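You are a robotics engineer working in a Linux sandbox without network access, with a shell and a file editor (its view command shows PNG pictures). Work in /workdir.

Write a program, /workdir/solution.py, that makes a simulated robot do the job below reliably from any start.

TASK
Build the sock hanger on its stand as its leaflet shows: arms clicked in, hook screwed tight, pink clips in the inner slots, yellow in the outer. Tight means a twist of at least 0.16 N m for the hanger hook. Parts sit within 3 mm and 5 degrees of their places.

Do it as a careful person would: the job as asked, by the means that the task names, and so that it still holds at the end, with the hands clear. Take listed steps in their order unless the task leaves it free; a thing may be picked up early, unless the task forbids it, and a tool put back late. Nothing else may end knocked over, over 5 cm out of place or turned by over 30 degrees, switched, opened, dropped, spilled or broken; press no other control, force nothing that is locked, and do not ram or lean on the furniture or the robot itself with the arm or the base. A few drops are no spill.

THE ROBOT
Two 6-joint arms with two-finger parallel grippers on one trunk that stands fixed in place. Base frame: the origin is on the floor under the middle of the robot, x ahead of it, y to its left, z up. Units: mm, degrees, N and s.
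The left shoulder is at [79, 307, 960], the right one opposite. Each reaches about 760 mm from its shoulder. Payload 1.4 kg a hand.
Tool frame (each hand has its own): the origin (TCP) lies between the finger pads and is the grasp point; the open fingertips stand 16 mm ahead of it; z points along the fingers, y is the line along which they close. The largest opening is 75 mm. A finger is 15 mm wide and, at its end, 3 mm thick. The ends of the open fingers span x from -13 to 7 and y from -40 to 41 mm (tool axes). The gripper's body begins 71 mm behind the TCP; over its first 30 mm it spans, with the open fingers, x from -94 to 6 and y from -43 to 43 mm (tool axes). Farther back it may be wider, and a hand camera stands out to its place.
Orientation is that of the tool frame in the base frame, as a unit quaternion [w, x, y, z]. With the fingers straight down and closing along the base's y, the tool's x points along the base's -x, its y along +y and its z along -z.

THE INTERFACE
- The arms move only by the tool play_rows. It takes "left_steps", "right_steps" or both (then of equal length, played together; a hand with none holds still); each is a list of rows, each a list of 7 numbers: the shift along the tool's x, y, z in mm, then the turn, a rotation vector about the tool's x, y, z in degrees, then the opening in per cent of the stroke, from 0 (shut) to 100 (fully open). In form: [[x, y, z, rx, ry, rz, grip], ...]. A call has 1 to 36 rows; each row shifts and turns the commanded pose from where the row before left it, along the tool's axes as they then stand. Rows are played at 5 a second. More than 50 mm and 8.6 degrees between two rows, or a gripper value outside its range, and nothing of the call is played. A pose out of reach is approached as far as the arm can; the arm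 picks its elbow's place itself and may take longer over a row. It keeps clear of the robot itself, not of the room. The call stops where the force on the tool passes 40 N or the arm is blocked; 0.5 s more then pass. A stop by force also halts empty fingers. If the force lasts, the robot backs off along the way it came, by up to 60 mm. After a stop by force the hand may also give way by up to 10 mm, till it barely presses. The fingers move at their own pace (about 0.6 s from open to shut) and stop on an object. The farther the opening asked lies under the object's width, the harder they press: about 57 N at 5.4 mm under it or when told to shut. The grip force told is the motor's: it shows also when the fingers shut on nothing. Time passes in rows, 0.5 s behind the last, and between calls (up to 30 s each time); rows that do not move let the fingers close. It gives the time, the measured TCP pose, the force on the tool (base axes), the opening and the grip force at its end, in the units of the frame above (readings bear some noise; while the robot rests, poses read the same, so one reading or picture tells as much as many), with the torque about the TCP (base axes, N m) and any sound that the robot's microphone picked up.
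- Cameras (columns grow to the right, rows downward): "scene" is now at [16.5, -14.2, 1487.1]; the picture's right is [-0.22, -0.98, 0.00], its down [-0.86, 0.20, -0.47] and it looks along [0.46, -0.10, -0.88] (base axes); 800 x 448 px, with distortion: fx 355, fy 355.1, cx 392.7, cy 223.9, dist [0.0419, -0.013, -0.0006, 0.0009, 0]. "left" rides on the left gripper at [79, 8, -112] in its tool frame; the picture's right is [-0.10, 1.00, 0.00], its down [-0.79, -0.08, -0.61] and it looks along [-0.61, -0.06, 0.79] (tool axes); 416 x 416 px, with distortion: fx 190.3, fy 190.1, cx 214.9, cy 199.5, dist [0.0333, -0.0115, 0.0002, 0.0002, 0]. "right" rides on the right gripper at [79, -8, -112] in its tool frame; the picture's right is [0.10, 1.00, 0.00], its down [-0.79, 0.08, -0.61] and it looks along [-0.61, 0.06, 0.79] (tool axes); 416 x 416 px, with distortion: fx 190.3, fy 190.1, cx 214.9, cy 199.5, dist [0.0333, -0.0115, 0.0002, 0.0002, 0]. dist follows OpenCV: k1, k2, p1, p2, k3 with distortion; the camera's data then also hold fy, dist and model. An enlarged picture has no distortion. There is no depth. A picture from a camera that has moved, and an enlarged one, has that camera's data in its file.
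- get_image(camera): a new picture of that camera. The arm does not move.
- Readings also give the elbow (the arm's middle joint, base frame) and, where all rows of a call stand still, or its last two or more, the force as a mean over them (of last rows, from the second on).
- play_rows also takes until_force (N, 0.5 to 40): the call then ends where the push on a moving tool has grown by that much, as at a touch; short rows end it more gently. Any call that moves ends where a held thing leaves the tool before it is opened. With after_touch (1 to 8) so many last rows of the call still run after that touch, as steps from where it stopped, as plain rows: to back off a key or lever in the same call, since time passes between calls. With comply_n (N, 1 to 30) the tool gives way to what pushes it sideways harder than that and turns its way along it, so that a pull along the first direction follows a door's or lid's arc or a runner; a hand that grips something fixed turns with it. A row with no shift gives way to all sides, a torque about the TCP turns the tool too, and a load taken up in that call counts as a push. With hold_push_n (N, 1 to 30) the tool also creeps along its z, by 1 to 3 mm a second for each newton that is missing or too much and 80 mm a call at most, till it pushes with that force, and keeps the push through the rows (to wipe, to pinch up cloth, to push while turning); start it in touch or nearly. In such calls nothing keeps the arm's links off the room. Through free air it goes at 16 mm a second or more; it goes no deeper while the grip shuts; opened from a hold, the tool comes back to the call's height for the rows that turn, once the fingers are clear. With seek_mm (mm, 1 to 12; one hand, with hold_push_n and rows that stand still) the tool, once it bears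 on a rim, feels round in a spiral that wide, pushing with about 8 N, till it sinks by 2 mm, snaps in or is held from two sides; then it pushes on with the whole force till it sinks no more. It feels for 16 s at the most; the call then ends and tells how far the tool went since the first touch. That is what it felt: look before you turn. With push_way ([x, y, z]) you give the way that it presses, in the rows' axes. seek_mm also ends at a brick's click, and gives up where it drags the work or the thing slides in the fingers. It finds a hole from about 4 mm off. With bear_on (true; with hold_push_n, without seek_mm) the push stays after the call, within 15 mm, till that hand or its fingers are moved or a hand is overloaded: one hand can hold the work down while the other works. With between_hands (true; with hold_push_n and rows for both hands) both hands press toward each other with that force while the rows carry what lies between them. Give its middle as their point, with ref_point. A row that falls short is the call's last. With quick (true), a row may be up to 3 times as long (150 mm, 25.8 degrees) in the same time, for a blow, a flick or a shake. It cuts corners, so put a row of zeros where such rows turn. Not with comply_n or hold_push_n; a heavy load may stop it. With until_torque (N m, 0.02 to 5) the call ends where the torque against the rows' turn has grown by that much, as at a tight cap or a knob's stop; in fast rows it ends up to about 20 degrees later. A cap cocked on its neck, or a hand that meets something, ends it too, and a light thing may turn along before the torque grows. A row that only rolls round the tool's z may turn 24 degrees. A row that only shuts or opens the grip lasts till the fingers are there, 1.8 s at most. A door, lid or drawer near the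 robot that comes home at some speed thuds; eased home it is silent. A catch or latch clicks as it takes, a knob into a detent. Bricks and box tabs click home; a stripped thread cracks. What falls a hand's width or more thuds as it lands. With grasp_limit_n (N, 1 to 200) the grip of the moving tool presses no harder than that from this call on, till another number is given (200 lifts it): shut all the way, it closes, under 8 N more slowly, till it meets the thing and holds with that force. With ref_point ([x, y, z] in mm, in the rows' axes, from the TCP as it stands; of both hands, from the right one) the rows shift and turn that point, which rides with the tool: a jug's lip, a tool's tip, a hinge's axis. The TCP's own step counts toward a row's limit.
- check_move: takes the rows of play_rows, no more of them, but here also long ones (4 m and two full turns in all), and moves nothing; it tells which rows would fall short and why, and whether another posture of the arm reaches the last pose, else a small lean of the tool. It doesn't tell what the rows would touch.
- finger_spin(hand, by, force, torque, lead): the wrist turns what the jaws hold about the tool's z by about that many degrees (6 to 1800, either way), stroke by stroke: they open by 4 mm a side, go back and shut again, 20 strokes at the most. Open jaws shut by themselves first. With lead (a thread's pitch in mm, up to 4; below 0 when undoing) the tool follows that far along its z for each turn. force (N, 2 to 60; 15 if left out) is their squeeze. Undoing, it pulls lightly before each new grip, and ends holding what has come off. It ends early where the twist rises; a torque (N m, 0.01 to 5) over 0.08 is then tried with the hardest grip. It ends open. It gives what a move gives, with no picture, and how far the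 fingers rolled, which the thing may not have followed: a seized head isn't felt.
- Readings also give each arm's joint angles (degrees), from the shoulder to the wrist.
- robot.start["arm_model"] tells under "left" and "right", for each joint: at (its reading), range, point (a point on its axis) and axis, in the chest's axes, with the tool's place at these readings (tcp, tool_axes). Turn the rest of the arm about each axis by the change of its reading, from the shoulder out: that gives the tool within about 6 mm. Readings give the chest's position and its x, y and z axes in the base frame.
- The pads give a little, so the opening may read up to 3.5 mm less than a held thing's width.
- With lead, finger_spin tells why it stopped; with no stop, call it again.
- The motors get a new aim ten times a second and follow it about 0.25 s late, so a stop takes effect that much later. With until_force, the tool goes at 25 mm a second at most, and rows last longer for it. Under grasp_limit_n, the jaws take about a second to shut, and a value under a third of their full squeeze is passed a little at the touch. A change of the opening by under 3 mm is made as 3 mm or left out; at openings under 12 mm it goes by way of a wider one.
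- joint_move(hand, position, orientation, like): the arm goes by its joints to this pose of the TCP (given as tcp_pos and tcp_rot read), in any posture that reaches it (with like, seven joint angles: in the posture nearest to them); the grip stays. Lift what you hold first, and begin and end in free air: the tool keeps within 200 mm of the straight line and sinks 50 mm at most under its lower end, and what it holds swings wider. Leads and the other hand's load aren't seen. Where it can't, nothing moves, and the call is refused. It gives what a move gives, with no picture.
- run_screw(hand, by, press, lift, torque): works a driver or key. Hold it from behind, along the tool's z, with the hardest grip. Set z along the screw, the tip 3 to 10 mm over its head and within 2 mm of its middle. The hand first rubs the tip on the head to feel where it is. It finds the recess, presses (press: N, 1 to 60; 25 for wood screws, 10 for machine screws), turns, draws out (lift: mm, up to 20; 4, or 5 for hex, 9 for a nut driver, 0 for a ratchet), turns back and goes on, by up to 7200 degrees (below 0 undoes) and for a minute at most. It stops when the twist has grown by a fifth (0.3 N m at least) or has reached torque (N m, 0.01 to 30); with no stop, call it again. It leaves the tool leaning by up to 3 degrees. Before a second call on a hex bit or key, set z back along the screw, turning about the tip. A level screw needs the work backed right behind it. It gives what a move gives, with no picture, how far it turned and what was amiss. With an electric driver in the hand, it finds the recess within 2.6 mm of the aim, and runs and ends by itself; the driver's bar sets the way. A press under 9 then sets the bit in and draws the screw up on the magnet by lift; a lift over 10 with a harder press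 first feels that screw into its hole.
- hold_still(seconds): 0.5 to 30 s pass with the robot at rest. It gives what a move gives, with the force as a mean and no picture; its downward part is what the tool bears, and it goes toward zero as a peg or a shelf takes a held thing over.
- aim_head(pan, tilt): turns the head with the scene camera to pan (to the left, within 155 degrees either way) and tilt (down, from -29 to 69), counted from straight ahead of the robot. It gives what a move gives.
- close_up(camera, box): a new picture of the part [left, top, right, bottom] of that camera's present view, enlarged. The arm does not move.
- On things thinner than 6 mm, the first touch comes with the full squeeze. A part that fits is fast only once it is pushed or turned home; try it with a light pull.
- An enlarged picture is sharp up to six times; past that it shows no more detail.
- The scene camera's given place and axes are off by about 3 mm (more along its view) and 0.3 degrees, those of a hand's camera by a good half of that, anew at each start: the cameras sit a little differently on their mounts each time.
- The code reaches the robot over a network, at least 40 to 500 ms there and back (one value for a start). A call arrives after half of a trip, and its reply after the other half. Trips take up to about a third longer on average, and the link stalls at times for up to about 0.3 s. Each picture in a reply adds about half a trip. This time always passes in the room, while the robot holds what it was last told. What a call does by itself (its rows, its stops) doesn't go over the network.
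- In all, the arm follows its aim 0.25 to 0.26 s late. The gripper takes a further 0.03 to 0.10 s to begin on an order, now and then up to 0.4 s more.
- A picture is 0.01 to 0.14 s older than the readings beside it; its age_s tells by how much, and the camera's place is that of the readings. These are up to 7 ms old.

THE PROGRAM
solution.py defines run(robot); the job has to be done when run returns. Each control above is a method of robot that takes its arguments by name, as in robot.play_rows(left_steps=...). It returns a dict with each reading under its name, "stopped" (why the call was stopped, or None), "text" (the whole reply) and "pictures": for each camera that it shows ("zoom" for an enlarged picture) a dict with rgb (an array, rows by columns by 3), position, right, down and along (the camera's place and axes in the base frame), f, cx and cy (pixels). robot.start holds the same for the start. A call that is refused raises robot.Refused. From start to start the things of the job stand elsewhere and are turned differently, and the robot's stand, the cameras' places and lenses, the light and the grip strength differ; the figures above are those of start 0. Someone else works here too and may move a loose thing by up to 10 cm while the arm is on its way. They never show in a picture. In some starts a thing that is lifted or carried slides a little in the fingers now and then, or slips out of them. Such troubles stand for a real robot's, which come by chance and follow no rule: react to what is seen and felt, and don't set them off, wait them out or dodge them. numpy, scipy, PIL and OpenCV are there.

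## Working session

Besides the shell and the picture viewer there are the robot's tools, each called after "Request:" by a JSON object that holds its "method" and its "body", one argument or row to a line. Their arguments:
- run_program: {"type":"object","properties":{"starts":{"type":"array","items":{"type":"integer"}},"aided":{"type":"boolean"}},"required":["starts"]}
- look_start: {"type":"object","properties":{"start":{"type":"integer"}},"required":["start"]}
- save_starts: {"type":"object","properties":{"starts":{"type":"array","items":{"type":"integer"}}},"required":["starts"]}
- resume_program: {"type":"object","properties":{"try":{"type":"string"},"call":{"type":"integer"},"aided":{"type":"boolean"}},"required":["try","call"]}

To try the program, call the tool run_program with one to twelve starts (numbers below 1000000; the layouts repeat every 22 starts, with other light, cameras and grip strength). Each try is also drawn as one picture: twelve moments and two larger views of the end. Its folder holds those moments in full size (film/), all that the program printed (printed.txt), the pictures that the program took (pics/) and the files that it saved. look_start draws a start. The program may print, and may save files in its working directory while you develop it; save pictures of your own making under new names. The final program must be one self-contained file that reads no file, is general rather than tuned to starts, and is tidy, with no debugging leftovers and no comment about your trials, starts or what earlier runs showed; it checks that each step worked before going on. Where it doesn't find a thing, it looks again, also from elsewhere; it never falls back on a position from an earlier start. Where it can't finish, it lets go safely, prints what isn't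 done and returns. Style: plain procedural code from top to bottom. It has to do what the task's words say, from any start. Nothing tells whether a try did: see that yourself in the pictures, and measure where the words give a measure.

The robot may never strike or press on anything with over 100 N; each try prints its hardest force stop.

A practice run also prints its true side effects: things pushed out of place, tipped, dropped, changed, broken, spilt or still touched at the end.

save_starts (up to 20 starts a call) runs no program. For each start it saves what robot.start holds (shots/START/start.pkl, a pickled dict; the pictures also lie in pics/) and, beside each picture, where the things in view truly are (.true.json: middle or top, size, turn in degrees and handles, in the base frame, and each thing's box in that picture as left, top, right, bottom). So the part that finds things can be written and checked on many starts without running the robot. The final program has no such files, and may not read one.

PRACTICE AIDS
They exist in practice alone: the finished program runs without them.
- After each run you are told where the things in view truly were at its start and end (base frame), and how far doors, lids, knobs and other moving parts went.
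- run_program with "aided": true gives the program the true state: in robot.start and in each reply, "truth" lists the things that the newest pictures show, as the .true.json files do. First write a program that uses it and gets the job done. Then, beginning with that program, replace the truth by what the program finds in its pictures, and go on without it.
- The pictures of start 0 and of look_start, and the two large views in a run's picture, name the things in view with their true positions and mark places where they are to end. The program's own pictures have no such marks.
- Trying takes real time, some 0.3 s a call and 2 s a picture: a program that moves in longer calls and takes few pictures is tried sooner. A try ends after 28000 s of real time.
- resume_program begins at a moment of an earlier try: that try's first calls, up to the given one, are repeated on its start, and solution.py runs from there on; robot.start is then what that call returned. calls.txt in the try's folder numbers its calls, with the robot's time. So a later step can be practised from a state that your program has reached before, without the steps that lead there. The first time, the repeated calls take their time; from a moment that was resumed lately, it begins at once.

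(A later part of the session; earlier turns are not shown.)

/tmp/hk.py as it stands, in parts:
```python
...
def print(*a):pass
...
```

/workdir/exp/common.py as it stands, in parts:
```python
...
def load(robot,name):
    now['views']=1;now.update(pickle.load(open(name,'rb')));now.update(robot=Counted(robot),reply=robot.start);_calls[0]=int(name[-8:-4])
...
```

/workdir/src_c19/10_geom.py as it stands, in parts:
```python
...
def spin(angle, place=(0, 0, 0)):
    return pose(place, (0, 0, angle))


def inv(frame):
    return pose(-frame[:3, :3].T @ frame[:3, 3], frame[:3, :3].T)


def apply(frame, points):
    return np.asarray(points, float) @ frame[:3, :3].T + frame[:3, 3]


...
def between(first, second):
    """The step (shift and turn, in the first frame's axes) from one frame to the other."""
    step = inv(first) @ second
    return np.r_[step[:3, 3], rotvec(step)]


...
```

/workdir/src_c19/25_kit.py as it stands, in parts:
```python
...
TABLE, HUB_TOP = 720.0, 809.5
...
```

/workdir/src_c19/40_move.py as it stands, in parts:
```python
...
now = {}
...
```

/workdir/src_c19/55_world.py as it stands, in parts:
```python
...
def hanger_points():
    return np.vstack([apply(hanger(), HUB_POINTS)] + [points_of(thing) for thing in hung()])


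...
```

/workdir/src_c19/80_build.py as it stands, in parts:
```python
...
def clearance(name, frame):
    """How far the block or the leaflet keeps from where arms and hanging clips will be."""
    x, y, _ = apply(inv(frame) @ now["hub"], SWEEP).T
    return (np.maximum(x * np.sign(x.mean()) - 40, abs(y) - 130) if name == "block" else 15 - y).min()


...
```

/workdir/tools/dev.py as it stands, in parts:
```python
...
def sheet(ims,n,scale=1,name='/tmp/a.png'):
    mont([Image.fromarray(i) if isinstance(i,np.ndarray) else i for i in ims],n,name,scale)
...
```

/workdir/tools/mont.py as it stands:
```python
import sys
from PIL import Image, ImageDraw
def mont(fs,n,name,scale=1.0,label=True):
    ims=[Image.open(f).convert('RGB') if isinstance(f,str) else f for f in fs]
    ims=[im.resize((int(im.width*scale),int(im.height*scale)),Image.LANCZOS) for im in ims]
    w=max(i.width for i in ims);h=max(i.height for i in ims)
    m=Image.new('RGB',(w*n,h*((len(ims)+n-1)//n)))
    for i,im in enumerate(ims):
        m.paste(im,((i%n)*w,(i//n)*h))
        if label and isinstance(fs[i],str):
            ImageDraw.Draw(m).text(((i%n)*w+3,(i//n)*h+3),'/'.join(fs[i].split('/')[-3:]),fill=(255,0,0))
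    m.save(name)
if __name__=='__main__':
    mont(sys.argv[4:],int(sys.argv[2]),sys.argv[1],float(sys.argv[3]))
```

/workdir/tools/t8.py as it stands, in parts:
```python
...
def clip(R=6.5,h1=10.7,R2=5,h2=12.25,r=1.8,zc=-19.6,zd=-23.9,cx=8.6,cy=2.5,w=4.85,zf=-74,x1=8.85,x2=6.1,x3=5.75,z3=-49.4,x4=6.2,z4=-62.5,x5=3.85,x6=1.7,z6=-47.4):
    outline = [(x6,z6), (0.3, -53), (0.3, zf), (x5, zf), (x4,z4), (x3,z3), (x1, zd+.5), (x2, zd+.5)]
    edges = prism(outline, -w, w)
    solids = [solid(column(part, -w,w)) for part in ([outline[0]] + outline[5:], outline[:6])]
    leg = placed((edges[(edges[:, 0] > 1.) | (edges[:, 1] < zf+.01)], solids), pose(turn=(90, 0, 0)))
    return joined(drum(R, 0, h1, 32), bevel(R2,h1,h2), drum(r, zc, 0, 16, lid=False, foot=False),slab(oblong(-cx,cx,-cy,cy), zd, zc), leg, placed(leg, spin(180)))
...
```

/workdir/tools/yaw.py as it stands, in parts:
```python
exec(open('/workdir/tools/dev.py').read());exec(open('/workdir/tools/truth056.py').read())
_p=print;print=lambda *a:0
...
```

```bash
cd /workdir && cat src/25_kit.py; sed -n '/^def hub_shape/,/^def depth_in/p' src/20_shape.py; sed -n 1,25p src/10_geom.py
```

```text
# ---------------------------------------------------------------- the parts of the kit
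# rests: a part's frames over a spot of the table, one for each way in which it can lie there.
# grips: the tool's frames in the part's frame, by heading and tilt; fine tells which leave the part untouched.
# stretches: spots where an odd grip or a fingertip can move a part that lies awkwardly; it is thin across its axis "long".

TABLE, HUB_TOP = 720.0, 809.5
TILTS = np.arange(-160, 161, 5)
ODD_THICK, ODD_WIDE, ODD_CLEAR = (3, 17), 30, 44


def resting(shape, middle, up, height=0):
    frame = pose(turn=turn_onto(up, UP)) @ pose(-np.array(middle))
    return raised(frame, height - apply(frame, shape[0][:, :3])[:, 2].min())


def kit_entry(shape, middle, ups, gap=1.6):
    return dict(shape=shape, bulk=cloud(shape, gap), points=cloud(shape, 2.2 * gap), middle=np.array(middle, float),
                rests=[resting(shape, middle, up[:3], *up[3:]) for up in ups])


def tumbled(kit, axis, rolls):
    """A part's frames where it has fallen on other things, with its long axis sloping or lifted off the table."""
    slopes = [(slope, 0) for slope in range(-60, 61, 12)] + list(itertools.product(range(-24, 25, 12), (15, 30, 45, 100)))
    return [resting(kit["shape"], kit["middle"], np.roll(rot((roll, 0, 0)) @ rot((0, slope, 0)) @ UP, axis), height)
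            for roll in rolls for slope, height in slopes]


def pinch(spot, heading, tilt):
    """The tool's pose with the fingertips' middle on a spot, but no part of them over 5.5 mm below it."""
    tool = tool_pose(spot, heading, tilt) @ pose((0, 0, -12))
    return raised(tool, max(0, spot[2] - 5.5 - apply(tool, [(5.5, 0, 16), (-6, 0, 16)])[:, 2].min()))


def untouched(points, tools, width, margin=0):
    """For each of the tool's poses, whether the hand, opened so wide, is clear of some points."""
    solids = [solid(corners) for corners in hand_parts(width)]
    return np.array([min(depth_in(p, solids[:2]).min(), depth_in(p, solids[2:]).min() - 4) > margin
                     for p in (apply(inv(tool), points) for tool in tools)], bool)


def grips(shape, spot, headings, thick, wide):
    """Grips on a spot where the part is so thick; the fingers come so wide apart."""
    frames = np.array([[pinch(spot, heading, tilt) for tilt in TILTS] for heading in headings])
    return dict(grips=frames, fine=np.array([untouched(shape[0][::4, :3], row, thick + 0.8) for row in frames]),
                spot=np.array(spot, float), thick=(thick - 4, thick + 1.5), wide=wide)


def squared(kind, grip):
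    """An odd grip as it is once the part has turned its flat sides to the pads."""
    across = grip[:3, 1] * (1 - KIT[kind]["long"])
    across = across if kind == "hook" else across * (abs(across) == abs(across).max())
    pad = apply(grip, (0, 0, 12))
    return pose(pad, turn_onto(grip[:3, 1], across)) @ pose(-pad) @ grip


KIT = dict(arm=dict(kit_entry(ARM, (75, 0, 0),
                              [(0, 0, 1, 7.2), (-0.098, 0, 1), (-1, 0, 0), (1, 0, 0), (0, 0, -1), (0, 1, 0), (0, -1, 0)]),
                    **grips(ARM, (27, 0, 8.3), (0, 180), 12, 28),
                    stretches=[(x, 0, 4.5) for x in (21, 40, 56, 84, 100, 118, 131)], long=EYE[0, :3]),
           hook=dict(kit_entry(HOOK, (0, 0, 10), [(0, 0, 1), (0.29, -0.94, -0.19), (0.29, 0.94, -0.19)]),
                     **grips(HOOK, (0, 0, 8.2), range(0, 360, 10), 38, 64), stretches=[(0, 0, 6), (0, 0, 71.5)], long=EYE[0, :3]),
           pink=dict(kit_entry(CLIP, (0, 0, -30), [(0, 1, -0.02), (1, 0, -0.07)]),
                     **grips(CLIP, (0, 0, 8.2), range(0, 360, 5), 13, 28),
                     stretches=[(0, 0, z) for z in (5, -38, -52, -66)], long=UP),
           block=kit_entry(BLOCK, (0, 0, 0), [(0, 0, 1)], 3.5))
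KIT["yellow"] = KIT["pink"]
KIT["arm"]["fine"] &= (TILTS >= -40) & (TILTS <= np.array([[55], [50]]))
FALLEN = dict(arm=tumbled(KIT["arm"], 0, range(0, 360, 45)), hook=tumbled(KIT["hook"], 2, range(0, 360, 30)),
              pink=tumbled(KIT["pink"], 2, range(0, 180, 45)), yellow=tumbled(KIT["pink"], 2, range(0, 180, 45)))
COUNTS = dict(arm=6, hook=1, pink=6, yellow=6)
HUB_POINTS = cloud(joined(HUB, STAND), 1.8)
def hub_shape():
    """Origin: the middle of the hub's top face; the pockets lie at multiples of 60 degrees."""
    mouth = prism(oblong(14.8, 33.3, -6.35, 6.35), -1, 0, foot=False, sides=False)
    mouth[:, 9:12] = UP
    return joined(drum(38, -17.7, 0, 96), drum(12, 0, 9.7, foot=False), drum(3, 9.7, 20.5, 24, foot=False, lid=False),
                  *[placed((mouth, []), spin(60 * k)) for k in range(6)])


def stand_shape():
    return joined(drum(42, -89.3, -81.4, 96), drum(32.5, -26.6, -17.7, 64, lid=False),
                  drum(12, -81.4, -26.6, lid=False, foot=False))


def arm_shape():
    """Origin: on the hub's axis, level with the bar's underside; x runs outward."""
    def slot(x):
        return [(x - 11, -6), (x - 11, -12), (x - 5.5, -12), (x - 2.55, -7), (x - 2.55, 2.55), (x + 2.55, 2.55),
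                (x + 2.55, -7), (x + 5.5, -12), (x + 11, -12)]
    outline = ([(15, -6)] + slot(76) + [(87, -6)] + slot(125)
               + [(136, 9), (114, 9), (114, 6), (87, 6), (87, 9), (65, 9), (65, 6), (15, 6)])
    peg, point = oblong(15, 33, -6, 6), oblong(16.5, 31.5, -4.5, 4.5)
    edges = np.vstack([prism(outline, 0, 9), prism(peg, -8.7, 0, lid=False, foot=False),
                       prism(point, -10.3, 0, lid=False, sides=False)])
    solids = [solid(column(oblong(15, 73.4, -6, 6), 0, 9)), solid(column(oblong(78.6, 122.4, -6, 6), 0, 9)),
              solid(column(peg, -8.7, 0) + column(point, -10.3, 0))]
    for x in (76, 125):
        solids.append(solid(column(oblong(x - 11, x + 11, 2.55, 9), 0, 9)))
        solids += [solid(column([(x + s * 11, -12), (x + s * 5.5, -12), (x + s * 2.55, -7), (x + s * 2.55, 9),
                                 (x + s * 11, 9)], 0, 9)) for s in (1, -1)]
    return edges, solids


def bevel(radius, bottom, top):
    """The upper rim of a chamfer."""
    rim = prism(circle(radius, 32), bottom, top, foot=False, sides=False)
    rim[:, 9:12] = (rim[:, 9:12] + UP) / np.sqrt(2)
    return rim, [solid(column(circle(radius, 16), bottom, top))]


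def hook_shape():
    """Origin: the middle of the collar's underside; the open side of the loop faces x."""
    bore = prism(circle(5.5, 32), 0, 1, lid=False, sides=False)
    bore[:, 9:12] = -UP
    parts = [drum(18.95, 0, 12.5), bevel(15.45, 12.5, 15.9), (bore, [])]
    for a, b in zip(WIRE, WIRE[1:]):
        way = unit(b - a)
        parts.append(placed(drum(4, 0, size(b - a), 16, lid=False, foot=False),
                            pose(a, np.c_[np.cross((0, 1, 0), way), (0, 1, 0), way])))
    return joined(*parts)


def clip_shape():
    """Origin: the middle of the head's underside; x runs along the crossbar."""
    outline = [(1.7, -47.4), (0.3, -53), (0.3, -74), (3.85, -74), (6.2, -62.5), (5.75, -49.4), (8.85, -23.4), (6.1, -23.4)]
    edges = prism(outline, -4.85, 4.85)
    solids = [solid(column(part, -4.85, 4.85)) for part in ([outline[0]] + outline[5:], outline[:6])]
    leg = placed((edges[(edges[:, 0] > 1.69) | (edges[:, 1] < -73.9)], solids), pose(turn=(90, 0, 0)))
    return joined(drum(6.5, 0, 10.7, 32), bevel(5, 10.7, 12.25), drum(1.8, -19.6, 0, 16, lid=False, foot=False),
                  slab(oblong(-8.6, 8.6, -2.5, 2.5), -23.9, -19.6), leg, placed(leg, spin(180)))


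def block_shape():
    """Origin: the middle of the underside; the holes stand in two rows along y."""
    mouth = prism(oblong(-8.65, 8.65, -5.8, 5.8), 29, 30, foot=False, sides=False)
    mouth[:, 9:12] = UP
    return joined(slab(oblong(-40, 40, -130, 130), 0, 30), *[placed((mouth, []), pose((*hole[:2, 3], 0))) for hole in HOLES])


def depth_in(points, solids):
"""Builds the sock hanger on its stand: six arms clicked in, the hook screwed tight, pink clips inside, yellow outside.

Everything is found by fitting the parts' outlines to pictures. The hub serves as a gauge for the arms' errors,
each grip and each placing is guided by the hand's camera, and the table is looked over after every step.
Units are mm, degrees and N; a frame is a 4 x 4 matrix."""

import functools
import heapq
import itertools

import cv2
import numpy as np
from scipy.spatial import ConvexHull
from scipy.spatial.transform import Rotation

HANDS = ("left", "right")
SIDE = {"left": 1, "right": -1}
UP = np.array([0.0, 0.0, 1.0])
EYE = np.eye(4)


# ---------------------------------------------------------------- frames

def rot(vector):
    return cv2.Rodrigues(np.radians(np.asarray(vector, float)))[0]
```

```bash
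cd /workdir && cat src/55_world.py; sed -n '/^def pushed/,/^def rakes/p' src/70_plan.py; cat exp/common.py; cat tools/dev.py
```

```text
# ---------------------------------------------------------------- what stands where
# A thing or a stop is a dict: kind, frame and site ("table", "hole", "pocket", "stud" or "slot").
# On the hanger it also has a name, and local: its frame in the hub's frame.

SLOT_RADIUS, PLAY = dict(pink=76, yellow=125), 5.7
CELL, CORNER, MARGINS = 2.0, np.array([-100.0, -760.0]), (2, 6, 12, 20)


def among(thing, things):
    return any(thing is other for other in things)


def hanger():
    return now["hub"] @ spin(now["twist"])


def on_hanger(kind, k, yaw=0):
    """The k-th place for a kind of part, with the part turned there by yaw."""
    site, place = dict(arm=("pocket", (0, 0, 0)), hook=("stud", (0, 0, 17.3))).get(kind) or ("slot", (SLOT_RADIUS[kind], 0, 9))
    local = spin(60 * k) @ spin(yaw, place)
    return dict(kind=kind, site=site, name=(kind, k), local=local, frame=hanger() @ local)


def vacant(kind):
    """The numbers of the places for a kind of part in which nothing is known to be."""
    taken = list(now["built"]) + [thing.get("name") for thing in now["things"]]
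    return [k for k in range(COUNTS[kind]) if (kind, k) not in taken]


def slot_way(stop):
    """The direction in which a slot is open."""
    return (hanger() @ spin(60 * stop["name"][1]))[:3, :3] @ (0, -1, 0)


def perches(frame, stop):
    """A clip's frame, and as it may hang with its head on the ramps at the slot's mouth."""
    return [pose(frame[:3, 3], rot(np.cross(slot_way(stop), UP) * tilt) @ frame[:3, :3]) for tilt in (0, 8, 16, -8)]


def frame_of(thing):
    return hanger() @ thing["local"] if "local" in thing else thing["frame"]


def points_of(thing):
    return apply(frame_of(thing), KIT[thing["kind"]]["bulk"])


def hung():
    return [thing for thing in now["things"] if "local" in thing] + list(now["built"].values())


def hanger_points():
    return np.vstack([apply(hanger(), HUB_POINTS)] + [points_of(thing) for thing in hung()])


def reliefs(*without, more=(), under=False):
    """Maps of how high things stand, with every thing widened by each of the margins; with under, the hanger is left out."""
    things = [dict(kind="block", frame=now["block"]), *now["things"], *now["built"].values(), *more]
    points = np.vstack([now["clutter"], apply(hanger(), HUB_POINTS[HUB_POINTS[:, 2] < (-30 if under else 30)])]
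                       + [points_of(thing) for thing in things if not among(thing, without) and not (under and "local" in thing)])
    points = points[np.argsort(points[:, 2])]
    relief = np.full((560, 760), TABLE, np.float32)
    relief[cells(points)] = points[:, 2].clip(TABLE)
    relief[:105, 200:560] = 1400
    return np.array([cv2.dilate(relief, disc(int(margin / CELL))) for margin in MARGINS])


def cells(points):
    index = ((points[..., :2] - CORNER) / CELL).astype(int)
    return index[..., 0].clip(0, 559), index[..., 1].clip(0, 759)


@functools.lru_cache(None)
def hand_points(width):
    """Points on the hand's skin, those of the fingertips first, and how many these are."""
    parts = hand_parts(width)
    tips = np.vstack([skin(corners[:8], 4.5) for corners in parts[:2]])
    others = np.vstack([skin(corners, gap) for corners, gap in zip(parts, (11, 11, 14, 28, 11, 14))])
    return np.vstack([tips, others[others[:, 2] < -11]]).astype(np.float32), len(tips)


def room(hand, tools, width, maps, load=()):
    """For each pose: 0 if the hand or its load touches something, up to 3 if all is well clear."""
    points, tips = hand_points(round(width))
    points = np.vstack([points, np.reshape(load, (-1, 3))]).astype(np.float32)
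    points = points @ tools[:, :3, :3].transpose(0, 2, 1).astype(np.float32) + tools[:, None, :3, 3].astype(np.float32)
    q = np.radians(joints_for(hand, tools))
    swing, pitch = -SIDE[hand] * q[:, 0], q[:, 1:4].sum(1) - np.pi
    ahead = np.c_[np.cos(swing) * np.cos(pitch), np.sin(swing) * np.cos(pitch), -np.sin(pitch)]
    wrist = (tools @ inv(FLANGE))[:, :3, 3]
    points = np.concatenate([points, np.stack([wrist + ahead * d - 35 * UP for d in (40, 70, 100)], 1)], 1)
    where_, height = cells(points), points[..., 2]
    gaps = [height - relief[where_] for relief in maps]
    above_table = height[:, tips:].min(1) - TABLE
    return np.sum([(gaps[k][:, :tips].min(1) > -2.5) & (gaps[k + 1][:, tips:].min(1) > MARGINS[k + 1] - 3)
                   & (above_table > 5) for k in range(3)], axis=0)


def effort(hand, tools, width, maps, lift=20, side=None):
    """How awkward each pose is, with the way there from above and from the side; infinite where it cannot be had.

    Poses count as awkward where the hand's camera has no clear view, and near one that has failed."""
    ways = [tools] if side is None else [tools, pose(side) @ tools]
    spare = np.min([reserve(hand, way) for way in ways + [raised(ways[-1], lift)]], axis=0)
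    rows, cost = np.flatnonzero(spare > 3), np.full(len(tools), np.inf)
    if len(rows):
        space = np.min([room(hand, way[rows], width, maps) for way in ways], axis=0)
        line = np.moveaxis(tools[rows, :3] @ np.linspace((79, 0, -112, 1), (16, 0, -13, 1), 14).T, 1, 2)
        blind = (line[..., 2] < maps[1][cells(line)] + 8).any(1)
        cost[rows] = (np.maximum(0, 25 - spare[rows]) / 11) ** 2 + np.array([np.inf, 4, 1, 0])[space] + 2 * blind
    for tool in (tool for other, tool in now["shunned"] if other == hand):
        alike = (tools[:, :3, :3] * tool[:3, :3]).sum((1, 2)) > 2.9
        cost += 6 * alike * (np.linalg.norm(tools[:, :3, 3] - tool[:3, 3], axis=1) < 15)
    return cost


def easiest(tools, width, maps, extra=0):
    """The hand and the index of the least awkward of some poses."""
    cost = np.array([effort(hand, tools, width, maps) + extra for hand in HANDS])
    if cost.min() == np.inf:
        raise Trouble("no hand has room there")
    return HANDS[cost.min(1).argmin()], cost.min(0).argmin()


def from_hub(points):
    return np.linalg.norm(points[..., :2] - now["hub"][:2, 3], axis=-1)


def on_ground(points):
    """Which points are over the part of the table that belongs to the kit."""
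    x, y, _ = apply(inv(now["table"]), points).T
    return (x > -300) & (x < 200) & (y > -290) & (y < 380)


def built_shape():
    """The hub with the roots of its arms, in the hub's frame."""
    root = ARM[0][ARM[0][:, 0] < 62], ARM[1]
    return joined(HUB, *[placed(root, spin(60 * k)) for kind, k in now["built"] if kind == "arm"])


def around(camera, frame, *without):
    """The solids of what may hide a frame from a camera: hub, block and the parts near the line of sight."""
    start = frame[:3, 3]
    line = start + unit(eye_of(camera)[:3, 3] - start) * np.arange(0, 160, 25)[:, None]
    near = [thing for thing in now["things"] + list(now["built"].values()) if not among(thing, without)
            and np.linalg.norm(points_of(thing)[::9, None] - line, axis=2).min() < 45]
    shapes = [placed(KIT[thing["kind"]]["shape"], frame_of(thing)) for thing in near]
    return joined(placed(BLOCK, now["block"]), placed(HUB, hanger()), *shapes)[1]
def pushed(frame, radius, spot, way):
    """Where a thing slides, whose weight rests about that radius out, when a fingertip pushes a spot of it a short way."""
    way = (way @ frame[:3, :3])[:2]
    shift = (radius ** 2 * way + spot * (spot @ way)) / (radius ** 2 + spot @ spot)
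    return frame @ spin(np.degrees(spot[0] * shift[1] - spot[1] * shift[0]) / radius ** 2, (*shift, 0))


def rakes(points, spot, floor, free):
import pickle,os,time,traceback
np.set_printoptions(precision=2,suppress=True,linewidth=170)
_log=open('log.txt','w');_print=print
def print(*a):
    _print(*a,file=_log);_log.flush()
def trace(t):
    if not isinstance(t,Trouble):print(traceback.format_exc());_print('EXC',repr(t)[:80])
def extra(r):
    return [l for l in r['text'].split('\n') if l and not l.startswith(('left_','right_','clock','chest','head','left joints','right joints','stops so far'))]
def show(h,tag='',T=None):
    r=now['reply'];W=where(h)
    print(tag,h[0],'t',r['clock'],W[:3,3],'' if T is None else np.r_[W[:3,3]-T[:3,3],rotvec(W@inv(T))],'F',force(h),'op',opening(h),r['stopped'] or '',extra(r) or '')
_travel=travel
def travel(hand,target):
    _travel(hand,target);m=size((where(hand)-target)[:3,3])
    if m>5:print('   arrival',round(m,1))
def save(name):
    pickle.dump({k:v for k,v in now.items() if k!='robot'},open(name+'.pkl','wb'))
def load(robot,name):
    now['views']=1;now.update(pickle.load(open(name,'rb')));now.update(robot=Counted(robot),reply=robot.start);_calls[0]=int(name[-8:-4])
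def snap(cam,P,r,tag=''):
    C=eye_of(cam);pts=apply(inv(C),np.array(P,float)+np.vstack([np.eye(3),-np.eye(3)])*r)
    return close_up(cam,pts,2)
def draw(p,m,X,cover=(),scale=2,im=None,col=(255,0,0)):
    if im is None:im=cv2.resize(p['rgb'],None,fx=scale,fy=scale,interpolation=cv2.INTER_CUBIC)
    for u in in_sight(p,m,X,cover)[1]:
        cv2.circle(im,tuple(int(v) for v in((u+.5)*scale-.5)*16),12,col,-1,cv2.LINE_AA,4)
    return im
_sight=sight;_n=[0];_calls=[0]
class Counted:
    def __init__(s,r):s.r=r;s.start=r.start;s.Refused=r.Refused
    def __getattr__(s,k):
        f=getattr(s.r,k)
        def g(**a):
            _calls[0]+=1;return f(**a)
        return g
def sight(camera,shape,guesses,reach,give,cover=(),focus=None):
    import sys
    f=_sight(camera,shape,guesses,reach,give,cover,focus);_n[0]+=1
    if 'picture' in f:
        im=draw(f['picture'],shape,f['view'],f['cover'],1.5);cv2.putText(im,f"{_n[0]} {f['share']:.2f} {f['count']}",(5,30),0,1,(0,255,0),2)
        cv2.imwrite(f'fit{_n[0]:03d}.jpg',im[:,:,::-1],[1,80])
    print('   fit',_n[0],sys._getframe(1).f_code.co_name,camera[0],round(f['share'],2),f['count'],between(guesses[0],f['frame']))
    return f
_play=play
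def play(hand,steps,**o):
    import sys
    d=_play(hand,steps,**o);r=now['reply']
    if r['stopped'] or extra(r) or 'hold_push_n' in o or abs(force(hand)).max()>16:show(hand,'   play#%d %s %s'%(_calls[0],sys._getframe(2+('_play2' in globals())).f_code.co_name,o.get('hold_push_n','')))
    return d
_choose=choose
def choose(*a):
    save('at%04d'%_calls[0]);print('--- call',_calls[0],'real',round(time.time()-_t0))
    return _choose(*a)
_settle=settle
def settle(hand,target,*a):
    c=_calls[0];_settle(hand,target,*a);m=between(where(hand),target)
    if size(m[:3])>1.2:print('   settle',_calls[0]-c,m,round(reserve(hand,target)))
_survey=survey
def survey():
    _survey();print('survey',[(t['kind'],t['frame'][:3,3].round().tolist(),round(lean(t['frame']))) for t in now['things'] if t['site']=='table'],sum(t['site']=='hole' for t in now['things']),'built',len(now['built']),'twist',round(now['twist'],1))
_panorama=panorama
def panorama(camera):
    p=_panorama(camera);now['pano']={k:v for k,v in p.items() if k!='rgb'};cv2.imwrite('pano%04d.jpg'%_calls[0],p['rgb'][:,:,::-1],[1,95]);save('sv%04d'%_calls[0]);return p
_run=run;_t0=time.time()
def run(robot):
    try:
        (main if 'main' in globals() else lambda r:_run(Counted(r)))(robot)
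    except Exception:
        t=traceback.format_exc();print(t);_print(t[-130:])
    _print([l.replace('Setback: the','')[:44].strip() for l in open('log.txt') if l.startswith(('Setback','Not done','The sock'))]);_print('calls',_calls[0],'real',round(time.time()-_t0),'built',len(now.get('built',())))
import glob,json,pickle,sys,time,os
for _f in sorted(glob.glob('/workdir/src/*.py')): exec(compile(open(_f).read(),_f,'exec'))
from PIL import Image
sys.path.insert(0,'/workdir/tools')
from mont import mont
np.set_printoptions(precision=2,suppress=True,linewidth=170)
def loadpic(f):
    p=json.load(open(f.replace('.png','.json')))
    p['rgb']=cv2.imread(f)[:,:,::-1].copy()
    return p
def draw(p,m,X,cover=(),scale=2,im=None,col=(255,0,0)):
    if im is None:im=cv2.resize(p['rgb'],None,fx=scale,fy=scale,interpolation=cv2.INTER_CUBIC)
    for u in in_sight(p,m,X,cover)[1]:
        cv2.circle(im,tuple(int(v) for v in((u+.5)*scale-.5)*16),12,col,-1,cv2.LINE_AA,4)
    return im
def sheet(ims,n,scale=1,name='/tmp/a.png'):
    mont([Image.fromarray(i) if isinstance(i,np.ndarray) else i for i in ims],n,name,scale)
import inspect
def defaults(fn):return {k:v.default for k,v in inspect.signature(fn).parameters.items() if v.default is not inspect._empty}
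_ns=[];_mode=[None,0]
def edge(start,end,first,second,curved=False):
    start,end=np.array(start,float),np.array(end,float);n=max(1,round(size(end-start)/1.2))
    if _mode[0]=='rec':_ns.append(n)
    if _mode[0]=='play':n=_ns[_mode[1]];_mode[1]+=1
    return [[*(start+(end-start)*(i+.5)/n),*unit(end-start),*first,*second,curved] for i in range(n)]
def bundle(fn,par,free,obs,Xs,spans,sig=None,psig=3):
    """obs: (picture, group, args, cover, pre) ; view = pre@Xs[group]"""
    X0=list(Xs);par=dict(par);p0=dict(par);nf=len(free);D=np.zeros((len(Xs),6));sig=np.array(sig if sig is not None else [[10]*6]*len(Xs),float)
    for span in spans:
        cache={};A=[];b=[];w=[]
        for p,g,args,cover,pre in obs:
            if args not in cache:
                _ns.clear();_mode[0]='rec';m=fn(*args,**par);J=[]
                for k in free:
                    _mode[:]=['play',0];J.append((fn(*args,**{**par,k:par[k]+.01})[0][:,:3]-m[0][:,:3]))
                _mode[0]=None;cache[args]=m,J
            m,J=cache[args];X=pre@nudged(X0[g],D[g])
            rows,spots,nn=in_sight(p,m,X,cover)
            if len(rows)<5:continue
            off,wt=nearest_edges(p,spots,nn,span);P=m[0][rows,:3]
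            a=np.zeros((len(rows),nf+6*len(Xs)))
            for i,j in enumerate(J):a[:,i]=((pixels(p,apply(X,P+j[rows]))-spots)*nn).sum(1)/.01
            for i,d in enumerate(np.eye(6)*.01):a[:,nf+6*g+i]=((pixels(p,apply(pre@nudged(X0[g],D[g]+d),P))-spots)*nn).sum(1)/.01
            A.append(a);b.append(off);w.append(wt)
        A=np.vstack(A);b=np.concatenate(b);w=np.concatenate(w);K=1/np.r_[[psig]*nf,sig.ravel()]**2;cur=np.r_[[par[k]-p0[k] for k in free],D.ravel()];c=np.zeros(len(K))
        for k in range(10):
            t=.5*w/(1+((A@c-b)/(max(.5,span/4)*(3 if k<3 else 1)))**2)
            c=np.linalg.solve(A.T@(A*t[:,None])+np.diag(K),A.T@(t*b)-K*cur)
        for k,v in zip(free,c):par[k]+=v
        D+=c[nf:].reshape(-1,6)
    print({k:round(float(v),2) for k,v in par.items()},'share',np.mean((abs(A@c-b)<1)&(w>.15)).round(2))
    return par,[nudged(X,d) for X,d in zip(X0,D)],D
def state(s,run=None):
    f=sorted(glob.glob(f'/workdir/runs/{run or "*"}_start{s}/state.pkl'))[0 if run is None else -1]
    now.clear();now.update(pickle.load(open(f,'rb')));return now['pano']
```

```bash
cd /workdir && cat > tools/home.py <<'EOF'
exec(open('/workdir/tools/dev.py').read())
import matplotlib; matplotlib.use('Agg'); import matplotlib.pyplot as plt
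fig,axs=plt.subplots(1,2,figsize=(15,8))
for ax,run in zip(axs,('062_start162','062_start164')):
    fs=sorted(glob.glob(f'runs/{run}/sv*.pkl'))
    now.clear();now.update(pickle.load(open(fs[1],'rb')))
    first=pickle.load(open(fs[0],'rb'))
    print(run,'block' in first)
    home=now['block']
    now.clear();now.update(pickle.load(open(fs[-1],'rb')))
    end=now['block']
    P=hanger_points();low=P[P[:,2]<753]
    cl=now['clutter'];cl=cl[(cl[:,2]>TABLE+1)&(cl[:,2]<753)]
    print(' end',between(home,end)[[0,1,5]],'clearance home',clearance('block',home))
    def gap(F,pts):
        q=abs(apply(inv(F),pts)[:,:2])-(40,130)
        return (np.linalg.norm(q.clip(0),axis=1)+q.max(1).clip(None,0)).min()
    low=low[::3]
    for turn in range(-28,29,7):
        best=(999,)
        for x in range(-110,111,2):
            for y in range(-90,91,3):
                d=np.hypot(x,y)
                if d<best[0]:
                    F=home@spin(turn,(x,y,0))
                    if gap(F,low)>2:best=(d,x,y,F)
        print(' turn',turn,np.round(best[:3],1),'clutter gap',round(gap(best[3],cl),1))
    ax.plot(-cl[:,1],cl[:,0],'k.',ms=1);ax.plot(-P[:,1],P[:,0],'c.',ms=.3);ax.plot(-low[:,1],low[:,0],'r.',ms=1)
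    for F,c in((home,'g'),(end,'b')):
        q=apply(F,[(40,130,0),(-40,130,0),(-40,-130,0),(40,-130,0),(40,130,0)]);ax.plot(-q[:,1],q[:,0],c)
    h=now['hub'][:3,3];ax.set_xlim(-h[1]-330,-h[1]+330);ax.set_ylim(h[0]-330,h[0]+330);ax.set_aspect(1);ax.grid()
plt.tight_layout();plt.savefig('/tmp/a.png',dpi=80)
EOF
python3 tools/home.py
```

```text
Traceback (most recent call last):
  File "/workdir/tools/home.py", line 2, in <module>
    import matplotlib; matplotlib.use('Agg'); import matplotlib.pyplot as plt
    ^^^^^^^^^^^^^^^^^
ModuleNotFoundError: No module named 'matplotlib'
```

```bash
cd /workdir && cat > tools/home.py <<'EOF'
exec(open('/workdir/tools/dev.py').read())
ims=[]
for run in sys.argv[1:]:
    fs=sorted(glob.glob(f'runs/{run}/sv*.pkl'))
    now.clear();now.update(pickle.load(open(fs[1],'rb')))
    first=pickle.load(open(fs[0],'rb'))
    home=first.get('block',now['block'])
    print(run,'block' in first)
    now.clear();now.update(pickle.load(open(fs[-1],'rb')))
    end=now['block']
    P=hanger_points();low=P[P[:,2]<753]
    cl=now['clutter'];cl=cl[(cl[:,2]>TABLE+1)&(cl[:,2]<753)]
    print(' end',between(home,end)[[0,1,5]],'clearance home',clearance('block',home))
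    def gap(F,pts):
        q=abs(apply(inv(F),pts)[:,:2])-(40,130)
        return (np.linalg.norm(q.clip(0),axis=1)+q.max(1).clip(None,0)).min()
    low=low[::3]
    for turn in range(-28,29,7):
        best=(999,)
        for x in range(-110,111,2):
            for y in range(-90,91,3):
                d=np.hypot(x,y)
                if d<best[0]:
                    F=home@spin(turn,(x,y,0))
                    if gap(F,low)>2:best=(d,x,y,F)
        print(' turn',turn,np.round(best[:3],1),'clutter gap',round(gap(best[3],cl),1))
    im=np.full((700,700,3),255,np.uint8);h=now['hub'][:3,3]
    px=lambda p:np.c_[350-(p[:,1]-h[1]),350-(p[:,0]-h[0])].astype(int)
    for pts,c in ((cl,(0,0,0)),(P,(0,200,200)),(low,(255,0,0))):
        q=px(pts).clip(0,699);im[q[:,1],q[:,0]]=c
    for F,c in((home,(0,160,0)),(end,(0,0,255))):
        cv2.polylines(im,[px(apply(F,[(40,130,0),(-40,130,0),(-40,-130,0),(40,-130,0)]))],True,c,1)
    ims.append(im)
sheet(ims,2)
EOF
python3 tools/home.py 062_start162 062_start164
```

```text
062_start162 False
 end [  59.72   12.83 -162.23] clearance home -51.99556102201768
 turn -28 [50.6 46.  21. ] clutter gap 64.5
 turn -21 [ 43.7  42.  -12. ] clutter gap 87.6
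 turn -14 [37.1 36.  -9. ] clutter gap 77.6
 turn -7 [40.1 40.  -3. ] clutter gap 69.9
 turn 0 [44. 44.  0.] clutter gap 67.0
 turn 7 [46.9 46.   9. ] clutter gap 59.8
 turn 14 [50.3 48.  15. ] clutter gap 57.5
 turn 21 [54.1 52.  15. ] clutter gap 59.3
 turn 28 [57.9 54.  21. ] clutter gap 51.1
062_start164 False
 end [109.95   3.73 -22.84] clearance home -74.7076574456139
 turn -28 [66.3 66.   6. ] clutter gap 46.3
 turn -21 [64.6 64.   9. ] clutter gap 44.5
 turn -14 [63.2 62.  12. ] clutter gap 40.9
 turn -7 [63.8 62.  15. ] clutter gap 33.7
 turn 0 [60. 60.  0.] clutter gap 44.2
 turn 7 [60.7 60.   9. ] clutter gap 35.4
 turn 14 [61.2 60.  12. ] clutter gap 34.1
 turn 21 [61.7 58.  21. ] clutter gap 28.6
 turn 28 [61.8 54.  30. ] clutter gap 16.4
```

View /tmp/a.png

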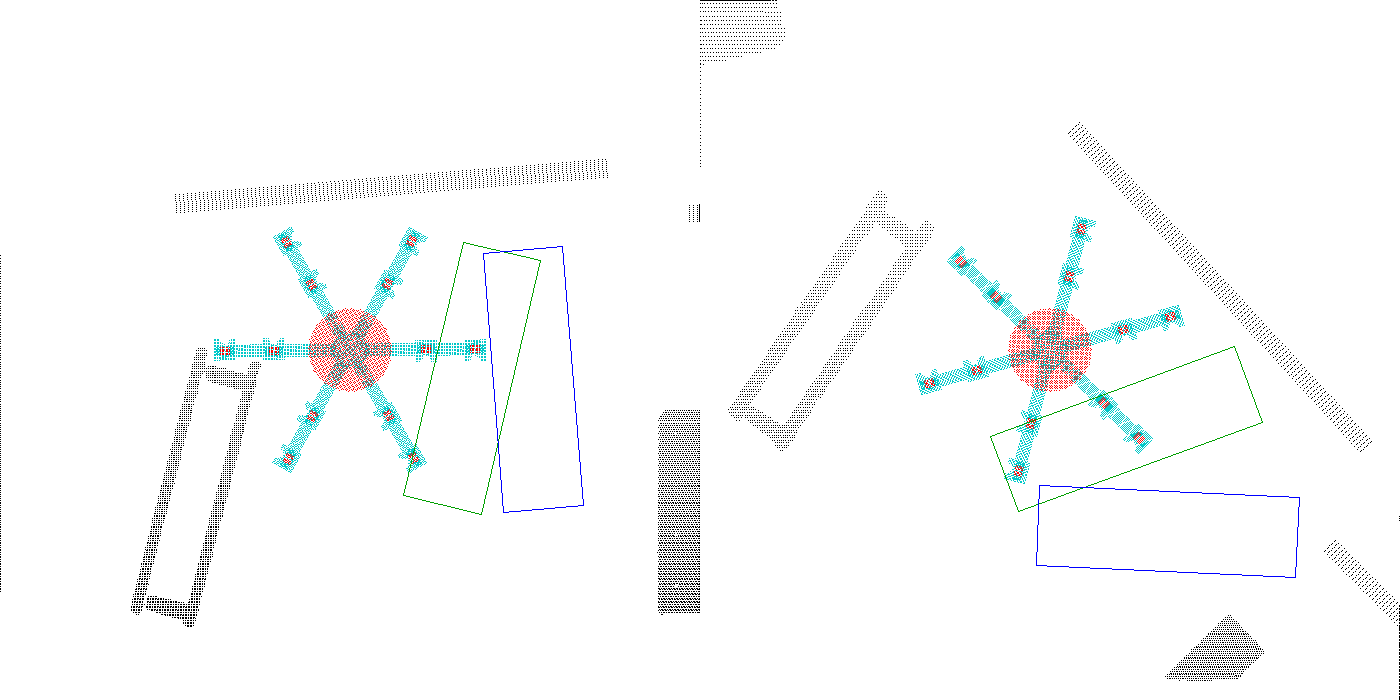

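```bash
cd /workdir && sed -n '/^def scene_fit/,$p' src/60_survey.py; sed -n '/^def open_goals/,/^def routes/p' src/70_plan.py; sed -n '/^def travel/,/^def focus_of/p' src/75_carry.py; cat tools/resume.sh; cat tools/sub.py
```

```text
def scene_fit(picture, shape, frames, reach, cover, give):
    fit = search(cropped(picture, apply(frames[0], shape[0][:, :3]), 60), shape,
                 [inv(now["scene"]) @ frame for frame in frames], reach, [part @ now["scene"] for part in cover], give)
    return dict(fit, frame=now["scene"] @ fit["view"])


def check_hanger(picture):
    """Notes the hanger's twist, and forgets the parts that are no longer seen on it."""
    whole = joined(HUB, *[placed(ARM, thing["local"]) for thing in now["built"].values() if thing["kind"] == "arm"])
    hub = scene_fit(picture, whole, [now["hub"] @ spin(turn) for turn in np.arange(-9, 8, 1.5)], 2, (), (1, 1, 0.1, 0.5, 0.5, 2))
    if hub["share"] < 0.45:
        raise lost("the hanger on its stand")
    now["twist"] = between(now["hub"], hub["frame"])[5]
    arms_off = {}
    for thing in sorted(hung(), key=lambda thing: thing["kind"] in SLOT_RADIUS):
        frame = (arms_off.get(thing["name"][1], EYE) if thing["kind"] in SLOT_RADIUS else EYE) @ frame_of(thing)
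        frames = [frame @ spin(turn) for turn in (range(0, 360, 15) if thing["kind"] == "hook" else (0,))]
        cover = around("scene", frames[0], thing)
        seen = scene_fit(picture, KIT[thing["kind"]]["shape"], frames, 2, cover, (1.5, 1.5, 1, 1, 1, 3))
        print("   check", thing["name"], round(seen["share"], 2), seen["count"], between(frames[0], seen["frame"]))  #dbg
        if seen["share"] < (0.56 if thing["kind"] in SLOT_RADIUS else 0.4):
            now["built"].pop(thing["name"], None)
            now["things"] = [other for other in now["things"] if other is not thing]
        elif thing["kind"] == "arm":
            arms_off[thing["name"][1]] = seen["frame"] @ inv(frame)
        elif thing["kind"] == "hook":
            thing["local"] = thing["local"] @ spin(bearing((inv(frames[0]) @ seen["frame"])[:3, 0]))


def find_placed(picture, kinds):
    """Seeks the unfound parts of some kinds in their places on the hanger, where they may have been left unfinished."""
    for stop in [on_hanger(kind, k) for kind in kinds for k in vacant(kind)]:
        kind = stop["kind"]
        if not unfound(kind) or kind in SLOT_RADIUS and ("arm", stop["name"][1]) not in now["built"]:
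            continue
        frames = [stop["frame"] @ spin(yaw) for yaw in range(0, dict(arm=1, hook=360).get(kind, 180), 20)]
        if kind in SLOT_RADIUS:
            frames = [perch for frame in frames for perch in perches(frame, stop)]
        seen = scene_fit(picture, KIT[kind]["shape"], frames, 7, around("scene", frames[0]), (3, 3, 3, 3, 3, 5))
        shades = shades_at(picture, spots_of(picture, apply(seen["frame"], KIT[kind]["spot"] + np.c_[circle(4, 8), np.zeros(8)])))
        print("   placed", stop["name"], round(seen["share"], 2), seen["count"], tints(shades[None])[kind].mean().round(2), between(frames[0], seen["frame"]))  #dbg
        if seen["share"] < 0.6 or tints(shades[None])[kind].mean() < 0.5:
            continue
        if kind in SLOT_RADIUS:
            now["things"].append(dict(stop, local=inv(hanger()) @ seen["frame"]))
        elif kind == "hook":
            now["built"][stop["name"]], now["tight"] = on_hanger(kind, 0, bearing((inv(hanger()) @ seen["frame"])[:3, 0])), 0
        else:
            now["built"][stop["name"]], now["suspect"] = stop, points_of(stop).mean(0)


def look_again(suspects):
    """Seeks the unfound parts with the hands' cameras: at some suspect places first, then from all round the hanger."""
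    ring = [apply(now["table"], (x, y, TABLE - HUB_TOP))
            for x, y in ((-110, 0), (-30, 130), (-30, -130), (-220, -140), (-220, 140), (0, 300))]
    ways = np.array(list(itertools.product(range(-120, 121, 15), range(-15, 35, 15), (130, 170))))
    for spot, aside in [(spot, aside) for spot in suspects for aside in (0, 70, -70)] + [(spot, 0) for spot in ring]:
        if not any(map(unfound, COUNTS)):
            break
        tools = np.array([tool_pose(spot, heading, tilt) @ pose((-12, 0, -back)) for heading, tilt, back in ways])
        inward = bearing(now["hub"][:3, 3] - spot) + aside
        poorer = (wrap(ways[:, 0] - inward) / 40) ** 2 + ((ways[:, 1] - 10) / 25) ** 2 + ways[:, 2] / 40
        try:
            hand, i = easiest(tools, 75, reliefs(), poorer)
        except Trouble:
            continue
        approach(hand, tools[i], 75)
        picture = panorama(hand)
        small = shrunk(picture, 4)
        near = np.linalg.norm(ground_of(small) - picture["eye"][:3, 3], axis=2) < 480
        find_parts(picture, small, near * (1 - stamp(small, apply(now["leaflet"], LEAFLET_POINTS), 3)), True)


def survey():
    """Looks over the table anew: what is in its place, where the other parts are and what else is in the way."""
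    for hand in HANDS:
        park(hand)
    picture = panorama("scene")
    if now["built"]:
        check_hanger(picture)
    small = shrunk(picture, 3)
    tint, places, built = tints(small["rgb"]), ground_of(small), stamp(small, hanger_points(), 2)
    large = cv2.morphologyEx((tint["hook"] * (1 - built) > 0.5).astype(np.uint8), cv2.MORPH_CLOSE, disc(5))
    large = cv2.morphologyEx(large, cv2.MORPH_OPEN, disc(14))
    leaflet, now["leaflet"] = find_leaflet(small, large, places)
    now["table"] = max((now["hub"] @ spin(30 + 60 * k) for k in range(6)), key=lambda frame: frame[:3, 0] @ now["leaflet"][:3, 1])
    walls = [apply(easel, LEAFLET_POINTS) for easel in [now["leaflet"]] + other_leaflets(places[large > leaflet])]
    area = (from_hub(places) < 560) * (places[..., 0] > 130)
    filled = (tint["wood"] + tint["pink"] + tint["yellow"]) * (1 - built)
    block = next(find_lying(picture, small, filled, area, "block", KIT["block"]["rests"], 15), None)
    if block is None:
        raise lost("the block of clips")
    now["block"], area = block, area * (1 - leaflet)
    now["things"] = find_standing(small, tint, block, built) + [thing for thing in now["things"] if "local" in thing]
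    find_placed(picture, SLOT_RADIUS)
    likely = area * (1 + on_ground(places.reshape(-1, 3)).reshape(area.shape))
    find_parts(picture, small, likely, False)
    find_placed(picture, ("arm", "hook"))
    unknown = 1 - known_in(small)
    wood = tint["wood"] * unknown * (1 - stamp(small, apply(block, KIT["block"]["bulk"]), 3)) * area
    wood = on_level(small, np.argwhere(cv2.morphologyEx(wood, cv2.MORPH_OPEN, disc(1)) > 0.5)[:, ::-1], TABLE + 15)
    now["clutter"] = np.vstack([*walls, wood, wood[~on_ground(wood)] + 20 * UP])
    blots = [standing_out(tint[kind] * unknown, 4) * likely for kind in COUNTS if unfound(kind)]
    look_again([on_level(small, [np.unravel_index(blot.argmax(), blot.shape)[::-1]], TABLE + 20)[0] for blot in blots])
def open_goals(kind):
    """The free places for a kind of part; each is a list of stops that are all equally right.

    As in the leaflet, three arms go into every other pocket first."""
    free = [k for k in range(COUNTS[kind]) if (kind, k) not in now["built"]]
    if kind == "arm" and 3 < len(free) < 6:
        free = [k for k in free if ("arm", (k + 2) % 6) in now["built"] or ("arm", (k + 4) % 6) in now["built"]]
    if kind == "arm":
        return [[askew(on_hanger(kind, k), roll) for roll in ROLLS] for k in free]
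    return [[on_hanger(kind, k, yaw) for yaw in range(0, 360, 20 if kind == "hook" else 180)] for k in free]


def routes(things, urgent=(), aside=()):
def travel(hand, target):
    """Takes the tool to the target, well clear of everything. An empty hand goes high; a held part stays low."""
    start, maps, errors = where(hand), reliefs(), now["errors"][hand]
    base, width, load = footing(hand, errors), max(opening(hand), now["width"][hand]), load_of(hand)
    heights = np.arange(min(start[2, 3], target[2, 3]), 1070, 20)
    ends = np.array([[joints_for(hand, inv(base) @ raised(tool, height - tool[2, 3]), 509) for tool in (start, target)]
                     for height in heights])
    ends = ends.clip(JOINT_LOW + 2 + errors[:6], JOINT_HIGH - 2 + errors[:6])
    count = int(np.ptp(ends, axis=1).max() / 4) + 2
    grid = np.array([[base @ links(hand, q)[-1] for q in np.linspace(*pair, count)] for pair in ends])
    first, last = ((abs(heights - tool[2, 3]).argmin(), i) for tool, i in ((start, 0), (target, count - 1)))
    grid[first], grid[last] = start, target
    cost = np.array([[np.array([1000, 20, 4, 0])[room(hand, raised(row, drop), width, maps, load)] for row in grid]
                     for drop in (0, -12)])
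    cost = cost + 0.02 * (grid[..., 2, 3] - TABLE if len(load) else np.maximum(0, 900 - grid[..., 2, 3]))
    queue, reached = [(0, [first])], set()
    while queue[0][1][-1] != last:
        total, path = heapq.heappop(queue)
        if path[-1] not in reached:
            reached.add(path[-1])
            k, i = path[-1]
            onward = [((k + up, i), cost[0, k + up, i] + 1) for up in (1, -1) if 0 <= k + up < len(heights)]
            for node, more in onward + [((k, i + 1), cost[1, k, i:i + 2].max())] * (i + 1 < count):
                heapq.heappush(queue, (total + more, path + [node]))
    path = queue[0][1]
    corners = [node for before, node, after in zip(path, path[1:], path[2:]) if after[1] - before[1] == 1]
    way = [grid[node] for node in path for _ in range(1 + (node in corners))]
    print("   way", round(queue[0][0]), [int(grid[node][2, 3]) for node in path[::4]], max(cost[0][node] for node in path).round())  #dbg
    if not move(hand, *way[1:]):
        raise Trouble("the %s hand stopped on its way: %s" % (hand, now["reply"]["stopped"]))
    if size((where(hand) - target)[:3, 3]) > 15:
        back = [reading_for(hand, tool) for tool in way[:-7:-1]]
        play(hand, steps_along(back[0], back[1:], 20, 8))
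        raise Trouble("the %s hand met something on its way" % hand)


def parked(hand):
    return size(where(hand)[:3, 3] - rest_pose(hand)[:3, 3]) < 40


def park(hand):
    if not parked(hand):
        travel(hand, rest_pose(hand))


def approach(hand, target, width):
    """Takes the other hand out of the way and this one, opened so wide, to the target."""
    park(HANDS[hand == "left"])
    if opening(hand) > width + 20:
        set_width(hand, width, 3)
    now["width"][hand] = width
    travel(hand, target)


def focus_of(kind, hand, frame):
#!/bin/bash
# resume.sh RUN CALL [exp]
cd /workdir; printf "def main(robot):\n    load(robot,'/workdir/runs/$1/at%04d.pkl');build();finish()\n" $2 > /tmp/resume.py; tools/build.sh exp/common.py /tmp/resume.py $3
def sub(p,a,b):
    p='/workdir/src/'+[f for f in __import__('os').listdir('/workdir/src') if f.startswith(p)][0] if p[0].isdigit() else p
    s=open(p).read();assert s.count(a)==1,(p,s.count(a),a);open(p,'w').write(s.replace(a,b))
def cut(p,a,b,new):
    import os
    p='/workdir/src/'+[f for f in os.listdir('/workdir/src') if f.startswith(p)][0]
    s=open(p).read();i=s.index(a);j=s.index(b,i) if b else len(s);open(p,'w').write(s[:i]+new+s[j:])
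```

```bash
cd /workdir && grep -a -n "^block\|^pushed\|^leaflet" runs/062_start162/log.txt | head -12; grep -a -n "^block\|^pushed" runs/062_start164/log.txt | head -12; tail -n 22 runs/062_start162/log.txt | cut -c1-200; tail -n 4 runs/062_start162/calls.txt; tail -n 4 runs/062_start164/calls.txt; sed -n '/^def move/,/^def wind/p' src/40_move.py
```

```text
11:leaflet 35.3 [0. 0. 0.]
12:block -52.0 [0. 0. 0.]
14:pushed l t 111.0 [ 399.09 -213.01  747.39] [-1.26  1.84  0.44  0.54 -0.16 -0.  ] F [-3.7  8.1  1.2] op 0.0  
26:block -29.4 [  24.84    2.07 -170.57]
28:pushed r t 156.1 [ 442.42 -257.    745.93] [ 1.95  3.75  0.53  0.74 -0.33  0.16] F [ 2.2  2.7 -2.5] op 0.0  
40:block 2.5 [60.13 13.76 17.85]
81:leaflet 34.3 [0. 0. 0.]
82:block 3.2 [0. 0. 0.]
100:leaflet 29.6 [0. 0. 0.]
101:block 2.5 [0. 0. 0.]
218:leaflet 30.0 [0. 0. 0.]
219:block 2.9 [0. 0. 0.]
15:block -74.7 [0. 0. 0.]
17:pushed r t 89.0 [ 442.8  -254.58  743.84] [ 5.87 -0.4  -1.33 -0.02 -1.12 -0.51] F [ 6.5  1.3 -1.5] op 0.0  
32:block -35.4 [ 44.88  -8.12 163.85]
34:pushed r t 126.0 [ 383.72 -216.64  744.83] [ 9.3   3.24 -0.96 -0.01 -1.88 -0.07] F [ 5.6 -0.3 -1.6] op 0.0  
49:block -6.4 [ 94.   -31.41 -25.19]
51:pushed l t 162.4 [326.75 -97.92 741.81] [-2.06  5.26 -2.37  1.34  0.59  0.11] F [1.1 1.9 0. ] op 0.0  
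66:block 4.9 [109.86   4.08 157.08]
261:block 4.9 [0. 0. 0.]
473:block 4.7 [0. 0. 0.]
622:block 4.9 [0. 0. 0.]
779:block 4.7 [0. 0. 0.]
   check ('arm', 4) 0.8 483 [-0.12  0.24  0.49  0.49 -0.69  0.06]
   check ('arm', 2) 0.83 475 [ 0.36 -0.71  0.01 -0.17  0.38  0.09]
   check ('arm', 1) 0.84 402 [ 0.97 -0.41  0.2  -0.29 -0.09  0.48]
   check ('arm', 5) 0.82 297 [ 0.78  0.74  0.73  0.12  0.   -0.23]
   check ('arm', 3) 0.8 493 [-0.36 -0.25  0.14  0.7   0.36  0.47]
   check ('hook', 0) 0.83 363 [0.41 0.36 0.51 0.27 0.42 0.06]
   check ('pink', 0) 0.91 282 [-0.63 -0.74  0.09 -0.48 -0.8   1.85]
   check ('pink', 4) 0.86 264 [-0.75  0.69  0.19 -1.12  0.62 -0.01]
   check ('pink', 3) 0.92 254 [ 0.75 -0.34  0.73  0.94  0.85 -0.04]
   check ('pink', 1) 0.85 248 [-0.76 -0.33  0.03 -1.07 -0.32 -0.95]
   check ('pink', 5) 0.87 121 [-0.21  0.84 -0.07 -0.08 -0.15  1.17]
   check ('pink', 2) 0.81 139 [ 1.4  -0.68  0.74 -0.04 -0.06  0.92]
   check ('yellow', 0) 0.93 280 [-1.19 -0.78  0.28 -0.36 -0.71  2.52]
   check ('yellow', 1) 0.9 256 [-0.33 -0.3   0.1  -1.   -0.48 -0.24]
   check ('yellow', 5) 0.86 177 [ 0.91  0.6   0.45 -0.66  0.06 -0.82]
   check ('yellow', 4) 0.92 276 [ 0.5   0.42  0.77 -1.17  0.76 -0.83]
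   check ('yellow', 2) 0.78 210 [ 0.77  0.16  0.26 -0.21  0.41  1.74]
   check ('yellow', 3) 0.9 265 [-0.6   0.26  0.63 -1.   -0.81 -0.47]
   leaflet 0.96 535 [24.69  1.4  -3.19 -0.   -0.   -0.15]
   lying scene block [542 216] 0.43 0.95 [ 482. -309.  719.] [0.02 0.01 1.  ]
survey [] 0 built 19 twist -0.0
The sock hanger is built.
1033 1967.4 s close_up
1034 1968.0 s close_up
1035 1968.6 s close_up
1036 1969.2 s close_up
1122 1729.9 s close_up
1123 1730.0 s close_up
1124 1730.1 s close_up
1125 1730.2 s close_up
def move(hand, *poses, pace=40, turn=8, rest=1, **options):
    """Takes the tool through true poses and tells whether it got there. The command leads each joint by its friction."""
    aims = [read_pose(now["reply"], hand)] + [reading_for(hand, p) for p in poses]
    q = joints_for(hand, np.array(aims))
    lead = np.clip(3 * (q[-1] - q[-2]), -DEAD_BAND, DEAD_BAND)
    start, aims[-1] = shifted(hand, aims[0], now["slack"][hand]), shifted(hand, aims[-1], lead)
    done = play(hand, steps_along(start, aims[1:], pace, turn) + [np.zeros(6)] * rest, **options)
    lag = q[-1] - joints_for(hand, read_pose(now["reply"], hand))
    now["slack"][hand] = (lead + 0.5 * lag * (abs(lag).max() < 2.5)) * done
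    return done or not now["reply"]["stopped"] and abs(between(where(hand), poses[-1])).max() < 4


def wind(hand, angle, **options):
```

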